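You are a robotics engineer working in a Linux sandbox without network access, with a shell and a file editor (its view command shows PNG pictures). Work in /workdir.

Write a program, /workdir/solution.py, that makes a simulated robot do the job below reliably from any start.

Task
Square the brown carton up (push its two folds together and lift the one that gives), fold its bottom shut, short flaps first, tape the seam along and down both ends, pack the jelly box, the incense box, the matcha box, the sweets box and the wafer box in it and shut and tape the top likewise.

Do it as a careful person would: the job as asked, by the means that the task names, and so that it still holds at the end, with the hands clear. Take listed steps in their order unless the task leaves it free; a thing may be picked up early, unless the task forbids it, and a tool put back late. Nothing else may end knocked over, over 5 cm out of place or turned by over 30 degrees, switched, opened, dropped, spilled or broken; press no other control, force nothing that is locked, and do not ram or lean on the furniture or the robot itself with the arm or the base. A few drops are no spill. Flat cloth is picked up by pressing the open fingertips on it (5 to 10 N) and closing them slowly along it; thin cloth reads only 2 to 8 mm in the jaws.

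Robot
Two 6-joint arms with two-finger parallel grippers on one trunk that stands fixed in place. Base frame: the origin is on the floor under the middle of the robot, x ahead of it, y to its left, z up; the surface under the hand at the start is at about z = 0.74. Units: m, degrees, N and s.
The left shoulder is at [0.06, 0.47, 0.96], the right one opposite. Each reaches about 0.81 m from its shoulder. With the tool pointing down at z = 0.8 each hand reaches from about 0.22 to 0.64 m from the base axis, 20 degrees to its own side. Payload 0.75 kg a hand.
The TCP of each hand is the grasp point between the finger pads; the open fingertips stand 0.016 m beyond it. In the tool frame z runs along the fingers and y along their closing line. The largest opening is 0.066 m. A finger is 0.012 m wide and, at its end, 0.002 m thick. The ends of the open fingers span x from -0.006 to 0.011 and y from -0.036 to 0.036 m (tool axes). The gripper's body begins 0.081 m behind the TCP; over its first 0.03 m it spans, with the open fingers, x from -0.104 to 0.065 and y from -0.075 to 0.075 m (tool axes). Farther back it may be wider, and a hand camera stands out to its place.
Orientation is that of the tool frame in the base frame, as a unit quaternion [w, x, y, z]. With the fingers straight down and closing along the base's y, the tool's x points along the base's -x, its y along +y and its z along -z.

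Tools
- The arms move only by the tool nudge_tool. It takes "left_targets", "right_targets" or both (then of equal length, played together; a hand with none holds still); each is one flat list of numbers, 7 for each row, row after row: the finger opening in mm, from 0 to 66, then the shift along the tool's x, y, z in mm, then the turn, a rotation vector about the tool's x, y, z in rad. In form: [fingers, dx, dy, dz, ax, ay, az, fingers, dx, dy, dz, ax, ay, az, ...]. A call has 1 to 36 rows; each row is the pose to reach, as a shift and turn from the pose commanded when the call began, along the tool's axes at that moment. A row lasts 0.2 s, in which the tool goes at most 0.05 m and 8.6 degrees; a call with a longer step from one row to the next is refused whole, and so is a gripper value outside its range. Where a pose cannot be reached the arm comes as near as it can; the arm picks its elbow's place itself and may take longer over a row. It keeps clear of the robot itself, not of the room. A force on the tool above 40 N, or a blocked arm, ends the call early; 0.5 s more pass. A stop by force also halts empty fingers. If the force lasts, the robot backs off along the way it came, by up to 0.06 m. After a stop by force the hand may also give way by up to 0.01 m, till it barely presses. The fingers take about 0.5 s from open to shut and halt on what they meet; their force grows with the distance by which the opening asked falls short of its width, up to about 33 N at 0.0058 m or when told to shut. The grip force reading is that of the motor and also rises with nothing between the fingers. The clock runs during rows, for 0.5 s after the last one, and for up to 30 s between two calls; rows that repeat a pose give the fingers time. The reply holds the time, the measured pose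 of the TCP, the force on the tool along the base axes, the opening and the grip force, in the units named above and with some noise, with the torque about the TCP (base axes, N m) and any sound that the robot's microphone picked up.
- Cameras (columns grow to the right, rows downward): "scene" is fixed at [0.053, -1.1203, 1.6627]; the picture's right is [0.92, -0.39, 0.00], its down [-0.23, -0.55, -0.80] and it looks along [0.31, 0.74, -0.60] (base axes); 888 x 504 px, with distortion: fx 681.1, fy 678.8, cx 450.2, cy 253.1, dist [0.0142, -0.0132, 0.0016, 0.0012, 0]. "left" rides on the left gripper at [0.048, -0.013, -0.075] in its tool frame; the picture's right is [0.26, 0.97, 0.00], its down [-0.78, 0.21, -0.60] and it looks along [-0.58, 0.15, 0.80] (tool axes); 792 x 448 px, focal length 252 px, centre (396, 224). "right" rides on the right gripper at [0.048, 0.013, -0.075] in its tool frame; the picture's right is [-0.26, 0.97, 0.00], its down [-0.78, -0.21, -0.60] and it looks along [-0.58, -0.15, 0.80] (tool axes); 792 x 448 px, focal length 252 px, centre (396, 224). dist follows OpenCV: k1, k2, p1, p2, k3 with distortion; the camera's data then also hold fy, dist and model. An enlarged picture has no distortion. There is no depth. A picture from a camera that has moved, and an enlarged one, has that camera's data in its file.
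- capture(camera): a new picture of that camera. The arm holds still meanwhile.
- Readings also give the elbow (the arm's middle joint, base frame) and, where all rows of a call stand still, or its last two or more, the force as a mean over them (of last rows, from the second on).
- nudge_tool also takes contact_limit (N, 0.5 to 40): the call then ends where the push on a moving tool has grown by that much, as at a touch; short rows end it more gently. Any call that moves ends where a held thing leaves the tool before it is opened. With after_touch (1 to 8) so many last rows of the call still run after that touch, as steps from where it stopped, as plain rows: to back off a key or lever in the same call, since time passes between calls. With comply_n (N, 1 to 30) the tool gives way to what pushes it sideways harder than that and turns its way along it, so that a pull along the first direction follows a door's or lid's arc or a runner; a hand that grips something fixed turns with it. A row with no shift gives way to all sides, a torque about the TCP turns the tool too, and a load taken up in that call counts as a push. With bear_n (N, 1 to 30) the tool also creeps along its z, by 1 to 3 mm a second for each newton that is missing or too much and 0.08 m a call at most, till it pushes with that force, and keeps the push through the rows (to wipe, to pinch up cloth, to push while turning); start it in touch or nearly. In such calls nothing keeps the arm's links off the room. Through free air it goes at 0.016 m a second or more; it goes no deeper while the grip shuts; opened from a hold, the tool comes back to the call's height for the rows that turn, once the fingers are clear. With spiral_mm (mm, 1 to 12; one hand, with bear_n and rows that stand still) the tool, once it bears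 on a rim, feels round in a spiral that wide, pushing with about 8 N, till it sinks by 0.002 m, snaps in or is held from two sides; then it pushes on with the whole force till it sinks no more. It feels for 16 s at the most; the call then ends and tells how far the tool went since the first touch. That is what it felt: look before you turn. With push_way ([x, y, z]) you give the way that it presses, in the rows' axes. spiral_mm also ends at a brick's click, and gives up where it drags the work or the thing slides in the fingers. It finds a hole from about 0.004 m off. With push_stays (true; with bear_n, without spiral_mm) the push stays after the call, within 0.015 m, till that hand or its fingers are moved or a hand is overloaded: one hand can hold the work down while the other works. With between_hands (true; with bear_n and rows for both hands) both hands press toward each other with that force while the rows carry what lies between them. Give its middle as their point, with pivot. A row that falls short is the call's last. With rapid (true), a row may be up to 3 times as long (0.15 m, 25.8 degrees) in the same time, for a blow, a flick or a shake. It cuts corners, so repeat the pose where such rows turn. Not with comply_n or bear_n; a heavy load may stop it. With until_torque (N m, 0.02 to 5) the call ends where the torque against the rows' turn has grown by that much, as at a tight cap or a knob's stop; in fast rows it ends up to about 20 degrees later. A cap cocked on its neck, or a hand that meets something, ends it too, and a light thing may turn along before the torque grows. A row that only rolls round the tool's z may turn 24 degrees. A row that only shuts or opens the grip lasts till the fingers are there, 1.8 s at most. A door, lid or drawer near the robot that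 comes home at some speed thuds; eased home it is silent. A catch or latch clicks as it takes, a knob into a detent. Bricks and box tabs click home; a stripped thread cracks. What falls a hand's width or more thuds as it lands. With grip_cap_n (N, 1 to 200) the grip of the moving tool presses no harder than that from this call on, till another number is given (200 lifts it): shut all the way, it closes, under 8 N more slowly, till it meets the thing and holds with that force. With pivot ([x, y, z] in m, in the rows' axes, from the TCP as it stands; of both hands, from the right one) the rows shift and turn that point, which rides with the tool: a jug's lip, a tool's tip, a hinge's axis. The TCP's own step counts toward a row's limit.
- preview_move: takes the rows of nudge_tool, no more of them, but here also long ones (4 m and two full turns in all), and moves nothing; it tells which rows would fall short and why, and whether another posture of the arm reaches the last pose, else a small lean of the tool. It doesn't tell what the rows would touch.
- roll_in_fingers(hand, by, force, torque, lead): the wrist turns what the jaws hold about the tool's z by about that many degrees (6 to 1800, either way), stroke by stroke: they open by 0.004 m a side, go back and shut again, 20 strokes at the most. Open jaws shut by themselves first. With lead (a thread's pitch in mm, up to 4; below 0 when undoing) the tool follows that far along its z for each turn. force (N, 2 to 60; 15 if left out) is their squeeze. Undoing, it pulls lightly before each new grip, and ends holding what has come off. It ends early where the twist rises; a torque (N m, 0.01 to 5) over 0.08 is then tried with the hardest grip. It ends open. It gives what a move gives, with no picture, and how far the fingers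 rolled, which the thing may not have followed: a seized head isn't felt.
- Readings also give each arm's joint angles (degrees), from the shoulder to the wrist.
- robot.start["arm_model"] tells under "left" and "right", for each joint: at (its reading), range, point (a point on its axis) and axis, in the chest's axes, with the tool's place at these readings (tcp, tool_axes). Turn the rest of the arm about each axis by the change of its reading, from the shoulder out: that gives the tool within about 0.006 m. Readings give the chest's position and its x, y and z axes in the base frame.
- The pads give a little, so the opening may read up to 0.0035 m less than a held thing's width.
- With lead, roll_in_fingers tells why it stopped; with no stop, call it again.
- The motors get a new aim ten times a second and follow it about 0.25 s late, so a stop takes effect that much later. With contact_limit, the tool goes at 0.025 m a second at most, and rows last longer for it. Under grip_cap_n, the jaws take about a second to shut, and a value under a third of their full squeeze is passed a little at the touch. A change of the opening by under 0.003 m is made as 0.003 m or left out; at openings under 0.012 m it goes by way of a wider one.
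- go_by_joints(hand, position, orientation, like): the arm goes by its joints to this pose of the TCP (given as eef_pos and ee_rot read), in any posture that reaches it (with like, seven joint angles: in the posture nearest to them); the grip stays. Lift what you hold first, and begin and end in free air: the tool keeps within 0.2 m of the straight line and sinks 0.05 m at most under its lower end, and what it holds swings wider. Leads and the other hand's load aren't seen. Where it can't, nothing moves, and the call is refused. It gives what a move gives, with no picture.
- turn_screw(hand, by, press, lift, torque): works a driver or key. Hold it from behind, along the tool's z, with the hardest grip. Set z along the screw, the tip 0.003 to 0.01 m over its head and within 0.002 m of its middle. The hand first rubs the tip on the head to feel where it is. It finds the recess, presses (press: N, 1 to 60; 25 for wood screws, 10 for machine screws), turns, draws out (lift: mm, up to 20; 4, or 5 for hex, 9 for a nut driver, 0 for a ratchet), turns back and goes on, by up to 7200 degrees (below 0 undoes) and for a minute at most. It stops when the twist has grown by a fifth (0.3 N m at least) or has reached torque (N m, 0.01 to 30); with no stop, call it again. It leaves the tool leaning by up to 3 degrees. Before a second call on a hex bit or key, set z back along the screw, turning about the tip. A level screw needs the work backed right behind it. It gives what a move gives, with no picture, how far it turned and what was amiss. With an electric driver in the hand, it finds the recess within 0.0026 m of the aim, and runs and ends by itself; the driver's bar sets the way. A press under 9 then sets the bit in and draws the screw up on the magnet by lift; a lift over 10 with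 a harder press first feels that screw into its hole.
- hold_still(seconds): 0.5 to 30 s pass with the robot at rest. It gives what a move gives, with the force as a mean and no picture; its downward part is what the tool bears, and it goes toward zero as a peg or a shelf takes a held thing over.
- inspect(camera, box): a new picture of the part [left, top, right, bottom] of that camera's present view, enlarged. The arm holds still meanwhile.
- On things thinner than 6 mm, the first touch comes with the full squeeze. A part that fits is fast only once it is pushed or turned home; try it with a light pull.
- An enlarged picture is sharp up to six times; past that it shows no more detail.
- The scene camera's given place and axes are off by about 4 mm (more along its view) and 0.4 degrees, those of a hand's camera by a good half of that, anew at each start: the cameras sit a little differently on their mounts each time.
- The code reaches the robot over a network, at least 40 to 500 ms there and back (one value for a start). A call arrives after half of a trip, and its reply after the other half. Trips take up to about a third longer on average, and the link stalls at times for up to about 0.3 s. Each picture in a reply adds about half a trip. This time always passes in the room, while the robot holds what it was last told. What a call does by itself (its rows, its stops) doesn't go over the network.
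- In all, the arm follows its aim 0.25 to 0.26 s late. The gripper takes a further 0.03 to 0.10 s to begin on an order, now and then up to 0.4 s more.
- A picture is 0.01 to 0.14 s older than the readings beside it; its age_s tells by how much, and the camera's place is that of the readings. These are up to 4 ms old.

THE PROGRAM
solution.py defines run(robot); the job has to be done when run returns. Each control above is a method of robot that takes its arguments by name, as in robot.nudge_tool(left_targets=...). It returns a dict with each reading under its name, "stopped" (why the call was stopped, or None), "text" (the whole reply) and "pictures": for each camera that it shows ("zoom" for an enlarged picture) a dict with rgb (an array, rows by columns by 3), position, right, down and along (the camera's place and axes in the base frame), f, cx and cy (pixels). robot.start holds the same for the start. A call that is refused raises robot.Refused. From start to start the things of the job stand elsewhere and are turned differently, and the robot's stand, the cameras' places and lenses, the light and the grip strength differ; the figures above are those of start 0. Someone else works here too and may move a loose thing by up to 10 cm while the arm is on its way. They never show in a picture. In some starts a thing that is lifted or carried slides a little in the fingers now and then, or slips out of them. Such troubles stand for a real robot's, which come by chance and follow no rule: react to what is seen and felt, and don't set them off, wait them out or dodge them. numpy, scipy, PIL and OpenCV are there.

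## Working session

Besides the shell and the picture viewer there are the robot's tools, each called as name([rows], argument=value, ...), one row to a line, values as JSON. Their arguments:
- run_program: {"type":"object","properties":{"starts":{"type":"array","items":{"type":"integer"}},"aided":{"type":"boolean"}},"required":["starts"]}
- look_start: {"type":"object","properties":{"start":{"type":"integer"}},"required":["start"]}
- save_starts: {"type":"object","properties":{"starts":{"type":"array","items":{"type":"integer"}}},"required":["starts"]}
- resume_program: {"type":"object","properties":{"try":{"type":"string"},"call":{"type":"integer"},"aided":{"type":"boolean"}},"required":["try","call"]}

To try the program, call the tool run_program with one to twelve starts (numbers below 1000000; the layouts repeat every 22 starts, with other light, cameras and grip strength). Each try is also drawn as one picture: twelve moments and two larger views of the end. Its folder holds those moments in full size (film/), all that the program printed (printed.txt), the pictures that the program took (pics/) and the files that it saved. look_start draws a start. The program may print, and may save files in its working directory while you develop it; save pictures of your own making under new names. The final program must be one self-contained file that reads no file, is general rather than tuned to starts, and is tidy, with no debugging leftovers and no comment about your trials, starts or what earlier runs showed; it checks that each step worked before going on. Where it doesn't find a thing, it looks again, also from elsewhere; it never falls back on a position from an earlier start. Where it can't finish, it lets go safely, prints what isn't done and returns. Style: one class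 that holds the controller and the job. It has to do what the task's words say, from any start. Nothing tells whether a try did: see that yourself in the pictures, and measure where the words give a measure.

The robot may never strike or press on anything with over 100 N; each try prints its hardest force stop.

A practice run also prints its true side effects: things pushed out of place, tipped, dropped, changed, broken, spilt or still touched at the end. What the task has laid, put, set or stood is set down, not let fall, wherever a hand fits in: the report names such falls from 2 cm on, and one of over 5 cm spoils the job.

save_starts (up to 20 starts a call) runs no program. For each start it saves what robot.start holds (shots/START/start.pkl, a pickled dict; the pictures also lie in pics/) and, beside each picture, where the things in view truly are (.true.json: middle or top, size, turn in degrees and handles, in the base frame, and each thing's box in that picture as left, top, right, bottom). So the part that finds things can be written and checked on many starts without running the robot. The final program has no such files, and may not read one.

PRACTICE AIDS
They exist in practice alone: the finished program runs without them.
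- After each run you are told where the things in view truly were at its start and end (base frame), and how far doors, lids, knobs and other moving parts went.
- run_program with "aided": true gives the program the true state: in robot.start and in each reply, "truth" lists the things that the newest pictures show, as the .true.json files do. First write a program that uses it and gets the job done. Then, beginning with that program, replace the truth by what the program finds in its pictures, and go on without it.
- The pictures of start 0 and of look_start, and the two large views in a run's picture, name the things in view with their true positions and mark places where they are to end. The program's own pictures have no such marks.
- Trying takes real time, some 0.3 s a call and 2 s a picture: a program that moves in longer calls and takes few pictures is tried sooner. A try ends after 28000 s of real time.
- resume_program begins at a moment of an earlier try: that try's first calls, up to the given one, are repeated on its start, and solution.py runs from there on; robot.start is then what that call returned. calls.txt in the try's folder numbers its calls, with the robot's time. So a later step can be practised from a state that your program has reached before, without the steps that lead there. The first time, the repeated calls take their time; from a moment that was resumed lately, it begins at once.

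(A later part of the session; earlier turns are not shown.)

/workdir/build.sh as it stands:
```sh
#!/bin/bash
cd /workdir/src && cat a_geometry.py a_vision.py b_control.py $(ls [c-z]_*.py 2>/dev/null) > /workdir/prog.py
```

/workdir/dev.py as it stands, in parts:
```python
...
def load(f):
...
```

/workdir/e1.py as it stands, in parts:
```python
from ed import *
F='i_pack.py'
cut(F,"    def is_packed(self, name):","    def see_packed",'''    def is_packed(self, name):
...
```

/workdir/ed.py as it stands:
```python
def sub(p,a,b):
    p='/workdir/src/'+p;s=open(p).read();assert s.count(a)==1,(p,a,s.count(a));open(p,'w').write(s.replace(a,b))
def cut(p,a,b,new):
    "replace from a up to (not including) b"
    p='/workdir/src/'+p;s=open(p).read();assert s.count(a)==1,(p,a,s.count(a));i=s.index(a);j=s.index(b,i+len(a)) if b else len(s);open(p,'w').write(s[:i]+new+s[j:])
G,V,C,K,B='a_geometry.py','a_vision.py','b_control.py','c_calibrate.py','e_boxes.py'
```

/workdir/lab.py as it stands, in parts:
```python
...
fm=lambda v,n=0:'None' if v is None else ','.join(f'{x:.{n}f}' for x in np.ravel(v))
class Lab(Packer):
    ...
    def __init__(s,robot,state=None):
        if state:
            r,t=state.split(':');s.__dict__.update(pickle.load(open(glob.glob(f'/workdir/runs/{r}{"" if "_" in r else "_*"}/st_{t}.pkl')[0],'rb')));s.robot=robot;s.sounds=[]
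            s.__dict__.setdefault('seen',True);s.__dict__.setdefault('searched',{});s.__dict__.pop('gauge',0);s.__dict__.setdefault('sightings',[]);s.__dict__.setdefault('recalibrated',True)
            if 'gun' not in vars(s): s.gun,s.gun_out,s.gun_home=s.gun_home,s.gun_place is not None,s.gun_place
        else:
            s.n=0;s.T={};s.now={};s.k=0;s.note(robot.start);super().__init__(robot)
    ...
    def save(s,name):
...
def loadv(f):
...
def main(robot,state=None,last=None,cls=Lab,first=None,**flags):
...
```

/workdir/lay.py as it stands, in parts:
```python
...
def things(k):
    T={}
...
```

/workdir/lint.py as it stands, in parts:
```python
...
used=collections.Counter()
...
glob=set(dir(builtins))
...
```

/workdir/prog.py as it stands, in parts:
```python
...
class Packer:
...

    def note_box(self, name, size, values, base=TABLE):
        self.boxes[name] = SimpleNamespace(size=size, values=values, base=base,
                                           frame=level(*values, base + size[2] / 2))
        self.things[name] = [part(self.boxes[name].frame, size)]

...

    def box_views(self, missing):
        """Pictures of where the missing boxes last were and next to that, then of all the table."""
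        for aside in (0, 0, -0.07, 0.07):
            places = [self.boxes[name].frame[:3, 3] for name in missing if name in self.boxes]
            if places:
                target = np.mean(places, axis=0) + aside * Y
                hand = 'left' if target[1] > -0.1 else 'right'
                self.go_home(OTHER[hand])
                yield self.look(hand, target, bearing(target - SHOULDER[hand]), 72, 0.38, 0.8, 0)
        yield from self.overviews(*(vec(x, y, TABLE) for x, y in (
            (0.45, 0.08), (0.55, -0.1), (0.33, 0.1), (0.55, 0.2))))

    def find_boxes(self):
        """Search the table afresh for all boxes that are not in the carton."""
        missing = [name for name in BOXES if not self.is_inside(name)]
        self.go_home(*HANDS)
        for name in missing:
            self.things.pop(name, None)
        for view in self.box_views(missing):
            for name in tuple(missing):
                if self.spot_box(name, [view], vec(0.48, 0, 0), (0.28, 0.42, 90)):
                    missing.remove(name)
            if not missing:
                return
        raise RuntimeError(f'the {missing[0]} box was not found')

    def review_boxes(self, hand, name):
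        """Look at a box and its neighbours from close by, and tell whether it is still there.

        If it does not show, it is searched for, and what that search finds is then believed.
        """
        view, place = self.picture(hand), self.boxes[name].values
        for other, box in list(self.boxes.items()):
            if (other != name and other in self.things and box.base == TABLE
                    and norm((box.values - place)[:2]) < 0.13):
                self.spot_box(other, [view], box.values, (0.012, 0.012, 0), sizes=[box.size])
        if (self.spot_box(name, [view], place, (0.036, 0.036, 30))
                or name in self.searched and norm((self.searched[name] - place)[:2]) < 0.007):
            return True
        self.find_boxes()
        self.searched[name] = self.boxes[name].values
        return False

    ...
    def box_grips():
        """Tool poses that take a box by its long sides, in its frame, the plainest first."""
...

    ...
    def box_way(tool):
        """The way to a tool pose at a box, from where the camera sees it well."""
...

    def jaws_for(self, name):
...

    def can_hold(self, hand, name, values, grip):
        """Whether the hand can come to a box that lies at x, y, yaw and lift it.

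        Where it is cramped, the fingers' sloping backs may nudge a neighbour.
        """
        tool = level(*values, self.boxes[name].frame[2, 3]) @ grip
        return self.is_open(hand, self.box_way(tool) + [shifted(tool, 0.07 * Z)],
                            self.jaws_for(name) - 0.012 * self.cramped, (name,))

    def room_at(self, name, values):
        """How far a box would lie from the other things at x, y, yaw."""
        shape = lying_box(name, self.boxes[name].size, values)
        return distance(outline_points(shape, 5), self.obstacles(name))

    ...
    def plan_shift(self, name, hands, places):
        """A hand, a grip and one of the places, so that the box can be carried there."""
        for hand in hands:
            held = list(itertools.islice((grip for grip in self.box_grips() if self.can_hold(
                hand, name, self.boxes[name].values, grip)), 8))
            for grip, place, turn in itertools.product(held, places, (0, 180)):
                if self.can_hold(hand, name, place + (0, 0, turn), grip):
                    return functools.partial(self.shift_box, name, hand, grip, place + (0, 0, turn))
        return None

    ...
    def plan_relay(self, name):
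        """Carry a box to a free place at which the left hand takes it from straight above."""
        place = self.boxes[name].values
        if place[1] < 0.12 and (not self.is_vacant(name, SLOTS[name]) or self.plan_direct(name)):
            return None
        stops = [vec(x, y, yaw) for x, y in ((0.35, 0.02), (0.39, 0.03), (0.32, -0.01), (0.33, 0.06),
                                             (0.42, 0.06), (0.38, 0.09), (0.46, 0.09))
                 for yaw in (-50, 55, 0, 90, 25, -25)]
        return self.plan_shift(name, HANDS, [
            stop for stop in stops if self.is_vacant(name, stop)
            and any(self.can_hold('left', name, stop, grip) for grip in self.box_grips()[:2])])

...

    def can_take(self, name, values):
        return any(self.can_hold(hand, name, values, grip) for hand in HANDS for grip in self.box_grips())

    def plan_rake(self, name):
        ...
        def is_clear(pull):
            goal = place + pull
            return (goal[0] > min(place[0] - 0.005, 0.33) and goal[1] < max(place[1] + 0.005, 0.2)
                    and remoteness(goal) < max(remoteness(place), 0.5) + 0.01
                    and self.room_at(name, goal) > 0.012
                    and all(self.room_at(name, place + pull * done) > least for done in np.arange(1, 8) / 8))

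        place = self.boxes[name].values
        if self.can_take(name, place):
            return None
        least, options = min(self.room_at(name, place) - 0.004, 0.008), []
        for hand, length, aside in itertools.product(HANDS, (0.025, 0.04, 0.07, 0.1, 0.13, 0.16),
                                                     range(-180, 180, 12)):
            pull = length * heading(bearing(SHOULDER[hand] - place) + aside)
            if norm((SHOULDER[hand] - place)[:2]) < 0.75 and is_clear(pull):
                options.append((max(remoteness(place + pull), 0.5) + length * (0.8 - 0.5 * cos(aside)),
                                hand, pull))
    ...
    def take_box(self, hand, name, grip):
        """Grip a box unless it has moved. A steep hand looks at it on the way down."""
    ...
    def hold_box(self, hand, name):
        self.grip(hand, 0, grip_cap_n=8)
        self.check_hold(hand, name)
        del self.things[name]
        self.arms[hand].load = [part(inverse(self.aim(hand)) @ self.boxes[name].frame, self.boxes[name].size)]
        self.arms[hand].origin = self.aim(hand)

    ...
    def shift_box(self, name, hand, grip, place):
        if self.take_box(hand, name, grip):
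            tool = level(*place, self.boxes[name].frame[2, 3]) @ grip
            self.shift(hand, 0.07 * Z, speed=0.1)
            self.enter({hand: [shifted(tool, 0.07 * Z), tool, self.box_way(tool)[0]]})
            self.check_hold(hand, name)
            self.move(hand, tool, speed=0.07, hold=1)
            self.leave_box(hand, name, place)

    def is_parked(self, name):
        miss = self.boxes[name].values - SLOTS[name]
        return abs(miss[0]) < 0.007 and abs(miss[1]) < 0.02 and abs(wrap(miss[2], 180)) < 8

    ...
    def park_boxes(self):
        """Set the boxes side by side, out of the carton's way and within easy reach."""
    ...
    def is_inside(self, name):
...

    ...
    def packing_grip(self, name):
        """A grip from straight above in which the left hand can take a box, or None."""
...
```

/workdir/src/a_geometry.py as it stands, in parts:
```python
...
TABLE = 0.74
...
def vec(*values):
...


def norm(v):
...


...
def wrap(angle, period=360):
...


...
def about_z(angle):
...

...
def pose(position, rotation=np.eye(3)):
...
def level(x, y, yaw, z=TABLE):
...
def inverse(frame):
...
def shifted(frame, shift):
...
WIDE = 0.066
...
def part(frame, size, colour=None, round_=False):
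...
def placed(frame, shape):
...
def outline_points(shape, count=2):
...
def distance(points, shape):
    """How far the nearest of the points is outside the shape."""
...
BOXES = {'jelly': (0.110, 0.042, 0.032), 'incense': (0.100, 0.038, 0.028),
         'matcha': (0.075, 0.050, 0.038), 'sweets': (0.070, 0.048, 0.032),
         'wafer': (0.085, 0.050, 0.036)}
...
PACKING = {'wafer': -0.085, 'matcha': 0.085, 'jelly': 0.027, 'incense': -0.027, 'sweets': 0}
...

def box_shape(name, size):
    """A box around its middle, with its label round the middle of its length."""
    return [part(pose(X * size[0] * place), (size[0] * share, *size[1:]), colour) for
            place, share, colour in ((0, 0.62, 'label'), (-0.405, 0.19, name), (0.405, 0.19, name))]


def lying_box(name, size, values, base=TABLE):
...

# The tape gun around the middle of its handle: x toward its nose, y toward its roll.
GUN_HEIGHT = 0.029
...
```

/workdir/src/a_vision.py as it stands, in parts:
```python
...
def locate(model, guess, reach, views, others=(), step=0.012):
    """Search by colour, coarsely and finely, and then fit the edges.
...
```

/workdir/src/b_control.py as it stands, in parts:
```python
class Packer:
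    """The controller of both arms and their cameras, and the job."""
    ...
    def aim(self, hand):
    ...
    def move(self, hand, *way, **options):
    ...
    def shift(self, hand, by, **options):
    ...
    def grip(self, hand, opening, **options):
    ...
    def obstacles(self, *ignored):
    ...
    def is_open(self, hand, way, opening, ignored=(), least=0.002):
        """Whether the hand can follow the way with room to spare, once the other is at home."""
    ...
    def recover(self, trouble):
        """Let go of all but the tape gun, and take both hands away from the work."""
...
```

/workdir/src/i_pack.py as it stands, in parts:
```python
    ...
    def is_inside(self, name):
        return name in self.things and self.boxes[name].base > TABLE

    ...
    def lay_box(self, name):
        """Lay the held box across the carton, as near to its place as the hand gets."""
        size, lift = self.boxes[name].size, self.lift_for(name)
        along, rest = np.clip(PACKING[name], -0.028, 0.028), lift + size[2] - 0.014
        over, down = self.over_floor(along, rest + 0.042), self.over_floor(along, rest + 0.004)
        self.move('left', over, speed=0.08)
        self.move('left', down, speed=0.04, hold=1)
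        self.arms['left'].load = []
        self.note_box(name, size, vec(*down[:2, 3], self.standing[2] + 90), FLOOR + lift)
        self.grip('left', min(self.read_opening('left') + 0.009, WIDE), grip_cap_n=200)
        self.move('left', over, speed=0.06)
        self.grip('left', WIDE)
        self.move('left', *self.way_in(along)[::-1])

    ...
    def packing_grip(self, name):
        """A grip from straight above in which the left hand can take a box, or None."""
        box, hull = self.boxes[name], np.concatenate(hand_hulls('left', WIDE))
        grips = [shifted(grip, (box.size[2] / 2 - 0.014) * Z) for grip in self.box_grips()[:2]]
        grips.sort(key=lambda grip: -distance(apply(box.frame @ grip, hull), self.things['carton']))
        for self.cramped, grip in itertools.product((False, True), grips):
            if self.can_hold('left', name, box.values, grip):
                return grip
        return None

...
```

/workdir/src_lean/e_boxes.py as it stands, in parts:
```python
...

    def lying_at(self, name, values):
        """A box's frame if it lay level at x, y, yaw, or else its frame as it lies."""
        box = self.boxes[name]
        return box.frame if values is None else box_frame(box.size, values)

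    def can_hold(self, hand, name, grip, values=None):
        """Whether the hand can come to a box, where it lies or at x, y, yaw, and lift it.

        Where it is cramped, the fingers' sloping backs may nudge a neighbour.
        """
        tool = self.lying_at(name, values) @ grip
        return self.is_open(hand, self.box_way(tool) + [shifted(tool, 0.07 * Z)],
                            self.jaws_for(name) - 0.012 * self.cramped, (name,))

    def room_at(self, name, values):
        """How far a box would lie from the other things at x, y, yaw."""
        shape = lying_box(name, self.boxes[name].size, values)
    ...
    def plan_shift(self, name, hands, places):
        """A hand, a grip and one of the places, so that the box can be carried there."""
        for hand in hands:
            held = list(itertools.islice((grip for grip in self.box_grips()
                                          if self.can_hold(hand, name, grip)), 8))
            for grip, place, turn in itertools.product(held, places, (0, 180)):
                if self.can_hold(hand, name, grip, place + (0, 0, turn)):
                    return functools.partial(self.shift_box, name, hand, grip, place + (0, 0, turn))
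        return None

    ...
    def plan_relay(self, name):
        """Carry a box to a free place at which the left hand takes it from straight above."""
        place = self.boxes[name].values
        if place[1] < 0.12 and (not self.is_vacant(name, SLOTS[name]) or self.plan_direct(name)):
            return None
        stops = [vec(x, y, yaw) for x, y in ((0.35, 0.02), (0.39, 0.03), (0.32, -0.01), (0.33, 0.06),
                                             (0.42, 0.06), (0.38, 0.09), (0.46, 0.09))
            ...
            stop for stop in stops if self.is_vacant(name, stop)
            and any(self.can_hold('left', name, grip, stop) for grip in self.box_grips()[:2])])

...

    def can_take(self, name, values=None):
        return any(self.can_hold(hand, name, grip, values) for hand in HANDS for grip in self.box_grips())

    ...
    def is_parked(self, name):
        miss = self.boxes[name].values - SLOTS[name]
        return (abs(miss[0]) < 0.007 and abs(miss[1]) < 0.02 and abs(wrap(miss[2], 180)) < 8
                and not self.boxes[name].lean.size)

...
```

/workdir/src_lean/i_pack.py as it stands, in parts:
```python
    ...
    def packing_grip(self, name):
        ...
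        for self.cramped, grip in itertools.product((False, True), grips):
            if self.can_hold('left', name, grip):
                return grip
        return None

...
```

```bash
cd /workdir && cat > /tmp/a.py <<'E'
from ed import *
cut(G,'def box_shape(name, size):','# The tape gun around the middle','''def lying_box(name, size, values, base=TABLE, plain=False):
    """A box with a label round the middle of its length, unless its plain underside is up."""
    return placed(level(*values, base + size[2] / 2), [
        part(pose(X * size[0] * place), (size[0] * share, *size[1:]), name if plain else colour)
        for place, share, colour in ((0, 0.62, 'label'), (-0.405, 0.19, name), (0.405, 0.19, name))])


''')
cut(B,'    def note_box(','    def box_views(','''    def note_box(self, name, size, values, base=TABLE, under=None):
        """Note a box that lies on the table, in the carton, or on the box named under."""
        self.boxes[name] = SimpleNamespace(size=size, values=values, base=base, under=under,
                                           frame=level(*values, base + size[2] / 2))
        self.things[name] = [part(self.boxes[name].frame, size)]

    def is_covered(self, name):
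        return any(box.under == name and other in self.things for other, box in self.boxes.items())

    def box_rests(self, name, guess, reach, base):
        """Where to search for a box: around the guess, and on the boxes that it may have fallen on."""
        yield guess, reach, base, None
        for other, box in self.boxes.items():
            if (name in self.boxes and other != name and box.base == base == TABLE
                    and norm((box.values - guess)[:2]) < norm(reach[:2])):
                yield vec(*box.values[:2], guess[2]), (0.036, 0.036, reach[2]), base + box.size[2], other

    def spot_box(self, name, views, guess, reach, base=TABLE, sizes=None):
        """Note where the views show a box, any side up, and tell whether they do."""
        length, width, height = BOXES[name]
        known, dim = self.boxes.get(name), base > TABLE
        sides = [(size, False) for size in sizes or (BOXES[name], (length, height, width))]
        sides += [(BOXES[name], True)] * bool(known and (BOXES[name], False) in sides)
        others, options = self.obstacles(name, 'room'), []
        for (place, within, level_, under), (size, plain) in itertools.product(
                self.box_rests(name, guess, reach, base), sides):
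            model = functools.partial(lying_box, name, size, base=level_, plain=plain)
            found = locate(model, place, within, views, others)
            likely = (size, under) == ((known.size, known.under) if known else (BOXES[name], None))
            foreseen = reach[0] < 0.05 and likely and not plain
            if (distance(outline_points(model(found.values), 3), others) > -0.008
                    and (not under or self.is_over(found.values, under))
                    and found.tried > (18 if foreseen or dim else 25)
                    and found.score > (0.14 if foreseen or dim else 0.3)
                    and found.share > (0.3 if foreseen else 0.55)
                    and found.score + found.share > (0.6 if dim else 0.72)):
                options.append((found.share + found.score + 0.15 * likely,
                                size, found.values, level_, under))
                if found.share > 0.8 and found.score > 0.5:
                    break
        if options:
            self.note_box(name, *max(options, key=lambda option: option[0])[1:])
        return bool(options)

    def is_over(self, values, name):
        box = self.boxes[name]
        return distance(vec(*values[:2], box.frame[2, 3])[None], [part(box.frame, box.size)]) < 0.01

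''')
sub(B,'''                    missing.remove(name)
            if not missing:''','''                    missing.remove(name)
            for name in tuple(filter(self.is_covered, missing)):
                self.note_box(name, self.boxes[name].size, self.boxes[name].values)
                missing.remove(name)
            if not missing:''')
sub(B,'''            if (other != name and other in self.things and box.base == TABLE
''','''            if (other != name and other in self.things and box.base == TABLE and not self.is_covered(other)
''')
cut(B,'    def can_hold(','    def room_at(','''    def lying_at(self, name, values):
        """A box's frame if it lay on the table at x, y, yaw, or without these as it lies."""
        box = self.boxes[name]
        return box.frame if values is None else level(*values, TABLE + box.size[2] / 2)

    def can_hold(self, hand, name, grip, values=None):
        """Whether the hand can come to a box, where it lies or at x, y, yaw, and lift it.

        Where it is cramped, the fingers' sloping backs may nudge a neighbour.
        """
        tool = self.lying_at(name, values) @ grip
        return not self.is_covered(name) and self.is_open(
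            hand, self.box_way(tool) + [shifted(tool, 0.07 * Z)],
            self.jaws_for(name) - 0.012 * self.cramped, (name,))

''')
sub(B,'''            held = list(itertools.islice((grip for grip in self.box_grips() if self.can_hold(
                hand, name, self.boxes[name].values, grip)), 8))''','''            held = list(itertools.islice((grip for grip in self.box_grips()
                                          if self.can_hold(hand, name, grip)), 8))''')
sub(B,"self.can_hold(hand, name, place + (0, 0, turn), grip)","self.can_hold(hand, name, grip, place + (0, 0, turn))")
sub(B,"self.can_hold('left', name, stop, grip)","self.can_hold('left', name, grip, stop)")
sub(B,'''    def can_take(self, name, values):
        return any(self.can_hold(hand, name, values, grip) for''','''    def can_take(self, name, values=None):
        return any(self.can_hold(hand, name, grip, values) for''')
sub(B,"if self.can_take(name, place):","if self.is_covered(name) or self.can_take(name):")
sub(B,"tool = level(*place, self.boxes[name].frame[2, 3]) @ grip","tool = self.lying_at(name, place) @ inverse(self.arms[hand].load[0].pose)")
sub(B,"return abs(miss[0]) < 0.007 and abs(miss[1]) < 0.02 and abs(wrap(miss[2], 180)) < 8","return (abs(miss[0]) < 0.007 and abs(miss[1]) < 0.02 and abs(wrap(miss[2], 180)) < 8\n                and not self.boxes[name].under)")
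sub(B,'''        self.grip(hand, 0, grip_cap_n=8)
        self.check_hold''','''        """Shut the fingers on a box. Their opening tells for sure which of its sides is up."""
        box = self.boxes[name]
        length, width, height = box.size
        if -0.005 < self.grip(hand, 0, grip_cap_n=8) - height < 0.003:
            self.note_box(name, (length, height, width), box.values, box.base, box.under)
        self.check_hold''')
P='i_pack.py'
sub(P,"self.can_hold('left', name, box.values, grip)","self.can_hold('left', name, grip)")
sub(P,"return name in self.things and self.boxes[name].base > TABLE","return name in self.things and self.boxes[name].base > TABLE and not self.boxes[name].under")
sub(P,"along, rest = np.clip(PACKING[name], -0.028, 0.028), lift + size[2] - 0.014","along = np.clip(PACKING[name], -0.028, 0.028)\n        rest = lift + size[2] / 2 + self.arms['left'].load[0].pose[2, 3] - 0.014")
E
python - < /tmp/a.py && ./build.sh && python lint.py; grep -n "box_shape" src/*.py
python - <<'E'
s=open('/workdir/lab.py').read()
s=s.replace("            if 'gun' not in vars(s):","            for b in s.boxes.values(): b.__dict__.setdefault('under',None)\n            if 'gun' not in vars(s):")
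open('/workdir/lab.py','w').write(s)
E
cat > /tmp/fb.py <<'E'
from lab import *
def tsize(n,t): l,w,h=BOXES[n];return (l,h,w) if 60<t['tilt']<120 else (l,w,h)
def err(s,n,t):
    if n not in s.things: return n[0]+':MISSING'
    b=s.boxes[n];d=(b.frame[:3,3]-t['centre'])*1000;y=wrap(b.values[2]-t['yaw'],180)
    return f"{n[0]}:{fm(d)},{y:.0f}(t{t['tilt']} z{t['centre'][2]})" if norm(d[:2])>7.5 or abs(d[2])>4 or abs(y)>6 else ''
bad=0
for k in range(1,7):
    L=open(f'runs/116_start{k}/log.txt').read();F=sorted(glob.glob(f'runs/116_start{k}/v0*.pkl'));N=[int(f.split('/')[-1][1:5]) for f in F]
    for d,c in re.findall(r'\[drop(\d) call (\d+)',L):
        c=int(c);s=Lab(None,f'116_start{k}:parked');V=[]
        for f,n in list(zip(F,N))[::-1]:
            if n>c: continue
            v=loadv(f)
            if V and (v.pose[2,3]<.93 or n<V[0].call-5 and v.pose[2,3]<1.0): break
            V.insert(0,v)
        for n in BOXES: t=v.truth[n+' box'];s.note_box(n,tsize(n,t),vec(*t['centre'][:2],t['yaw']))
        s.go_home=lambda *a:None;used=[]
        def bv(m):
            for v in V: used.append(1);yield v
        s.box_views=bv;t0=time.time()
        try: Packer.find_boxes(s)
        except RuntimeError as e: pass
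        E=[err(s,n,V[-1].truth[n+' box']) for n in BOXES];bad+=sum(map(bool,E))
        print(k,d,f'{len(used)}/{len(V)} {time.time()-t0:.0f}s',*filter(None,E),*[f'[{n} on {b.under}]' for n,b in s.boxes.items() if b.under])
print(bad)
E
python - < /tmp/fb.py
```

```text
lines 2747 over100 68 over110 []
1 0 1/5 9s [jelly on sweets]
1 1 1/1 5s
1 2 1/1 6s
1 3 1/1 3s
1 4 1/1 4s i:MISSING
2 0 1/1 4s s:MISSING
2 1 1/1 7s [matcha on jelly]
2 2 1/13 8s [jelly on sweets]
2 3 1/1 3s
2 4 1/1 5s
3 0 2/2 9s [matcha on jelly]
4 0 1/1 4s
4 1 1/1 4s
4 2 1/1 4s
4 3 1/3 6s [jelly on sweets]
4 4 3/13 11s [matcha on incense]
5 0 1/1 4s
5 1 1/1 6s i:MISSING s:MISSING
5 2 1/5 6s [incense on wafer]
5 3 2/2 8s i:MISSING
5 4 1/1 4s s:MISSING
6 0 1/5 7s [matcha on incense]
6 1 1/1 8s s:55,-49,50,-28(t0 z0.756) [sweets on jelly]
6 2 1/1 9s s:MISSING
6 3 1/5 6s
6 4 1/8 7s [jelly on matcha]
8
```

```bash
cd /workdir && sed 's/^                options.append((found.share + found.score/                if under or plain: print("     ",name,under,plain,size[2]>size[1],found.tried,round(found.share,2),round(found.score,2))\n&/' prog.py > /tmp/prog.py && cp prog.py /tmp/prog_keep.py && cp /tmp/prog.py prog.py && python - < /tmp/fb.py | cut -c1-110; cp /tmp/prog_keep.py prog.py
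```

```text
      jelly sweets False False 33 1.0 0.39
      jelly sweets False True 31 0.61 0.33
1 0 1/5 9s [jelly on sweets]
1 1 1/1 4s
1 2 1/1 6s
1 3 1/1 3s
1 4 1/1 5s i:MISSING
2 0 1/1 4s s:MISSING
      matcha jelly False True 30 1.0 0.62
2 1 1/1 7s [matcha on jelly]
      jelly sweets False False 34 0.97 0.39
2 2 1/13 8s [jelly on sweets]
2 3 1/1 3s
2 4 1/1 6s
      matcha jelly False False 34 0.97 0.51
3 0 2/2 10s [matcha on jelly]
      sweets None True False 34 0.74 0.35
4 0 1/1 5s
4 1 1/1 5s
4 2 1/1 5s
      jelly sweets False True 40 1.0 0.48
4 3 1/3 6s [jelly on sweets]
      matcha incense False False 78 0.72 0.57
      matcha incense True False 79 0.72 0.3
4 4 3/13 12s [matcha on incense]
5 0 1/1 4s
5 1 1/1 7s i:MISSING s:MISSING
      incense wafer False False 74 0.64 0.55
5 2 1/5 7s [incense on wafer]
5 3 2/2 10s i:MISSING
5 4 1/1 4s s:MISSING
      matcha incense False False 64 0.95 0.55
6 0 1/5 7s [matcha on incense]
      sweets jelly False True 27 0.7 0.32
6 1 1/1 8s s:55,-49,50,-28(t0 z0.756) [sweets on jelly]
6 2 1/1 10s s:MISSING
      jelly None True False 35 0.94 0.39
      incense None True False 74 0.73 0.32
6 3 1/5 6s
      jelly matcha False False 42 0.81 0.37
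      jelly matcha True False 42 0.81 0.57
      incense None True False 74 0.66 0.34
6 4 1/8 7s [jelly on matcha]
8
```

```bash
cd /workdir && cat > /tmp/a.py <<'E'
from ed import *
sub(B,'''            foreseen = reach[0] < 0.05 and likely and not plain
''','''            foreseen = reach[0] < 0.05 and likely
            least = 1.15 if (under or plain) and not foreseen else 0.6 if dim else 0.72
''')
sub(B,"and found.score + found.share > (0.6 if dim else 0.72)):","and found.score + found.share > least):")
sub(B,"(place, within, level_, under)","(place, within, bottom, under)")
sub(B,"base=level_, plain","base=bottom, plain")
sub(B,'''                options.append((found.share + found.score + 0.15 * likely,
                                size, found.values, level_, under))''','''                options.append((found.share + found.score + 0.15 * likely,
                                size, found.values, bottom, under))''')
E
python - < /tmp/a.py && ./build.sh && python lint.py && python - < /tmp/fb.py | grep -v "s$" | cut -c1-100
cat > solution.py <<'E'
import sys;sys.path.insert(0,'/workdir')
from lab import *
def show(s): return ' | '.join(f"{n[0]} true {fm(vec(*t['centre'])*1000)} y{t['yaw']:.0f} t{t['tilt']} est {fm(s.boxes[n].frame[:3,3]*1000)} y{s.boxes[n].values[2]:.0f} {s.boxes[n].under or ''}{' side'*(s.boxes[n].size!=BOXES[n])}" for n in BOXES for t in [s.T[n+' box']] if not s.is_inside(n) and (t['tilt']>3 or t['centre'][2]>.762 or not s.is_parked(n)))
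class L(Lab):
    def drop(s,n):
        R=s.R;d=vec(R.choice((-1,1))*R.uniform(.03,.06),R.uniform(-.03,.005),0);yaw=R.choice((0,0,12,-35))
        print('== drop',n,fm(d*1000),yaw)
        s.shift('left',.05*Z,speed=.1);T=shifted(s.aim('left'),d);T[:3,:3]=about_z(yaw)@T[:3,:3];s.move('left',T,hold=1)
        s.arms['left'].load=[];s.grip('left',WIDE,grip_cap_n=200);s.shift('left',.05*Z)
    def drops(s):
        s.R=np.random.default_rng(int(abs(s.robot.start['left_joint angles'][0]*10)+abs(s.robot.start['right_joint angles'][0]*1000)))
        s.victim=['jelly','matcha','incense'][s.R.integers(3)]
        for k in range(2):
            n=['jelly','matcha','incense'][s.R.integers(3)]
            try:
                g=s.packing_grip(n)
                if g is None or not s.take_box('left',n,g): continue
                s.drop(n)
            except RuntimeError as e: s.recover(e)
            try: s.find_boxes()
            except RuntimeError as e: print('NOT FOUND',e)
            print('  ',show(s));s.save(f'drop{k}')
            s.park_boxes();print('== restored',s.n,show(s))
    def pack_box(s,name,grip):
        if name!=s.victim: return super().pack_box(name,grip)
        if s.take_box('left',name,grip):
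            s.victim=None;s.drop(name);raise RuntimeError('test drop')
    def fetch_box(s,n,f): print('  ',show(s));return super().fetch_box(n,f)
    def stages(s): S=super().stages();return S[:3]+[('drops',s.drops)]+S[3:]
def run(robot):
    main(robot,cls=L)
E
```

```text
lines 2748 over100 68 over110 []
1 0 1/5 9s [jelly on sweets]
1 4 1/1 5s i:MISSING
2 0 1/1 4s s:MISSING
2 1 1/1 7s [matcha on jelly]
2 2 1/13 9s [jelly on sweets]
3 0 2/2 10s [matcha on jelly]
4 3 1/3 6s [jelly on sweets]
4 4 3/13 10s [matcha on incense]
5 1 1/1 5s i:MISSING s:MISSING
5 2 1/5 5s [incense on wafer]
5 3 2/2 7s i:MISSING
5 4 1/1 3s s:MISSING
6 0 1/5 6s [matcha on incense]
6 1 1/1 7s s:MISSING
6 2 1/1 8s s:MISSING
6 4 1/8 6s [jelly on matcha]
8
```

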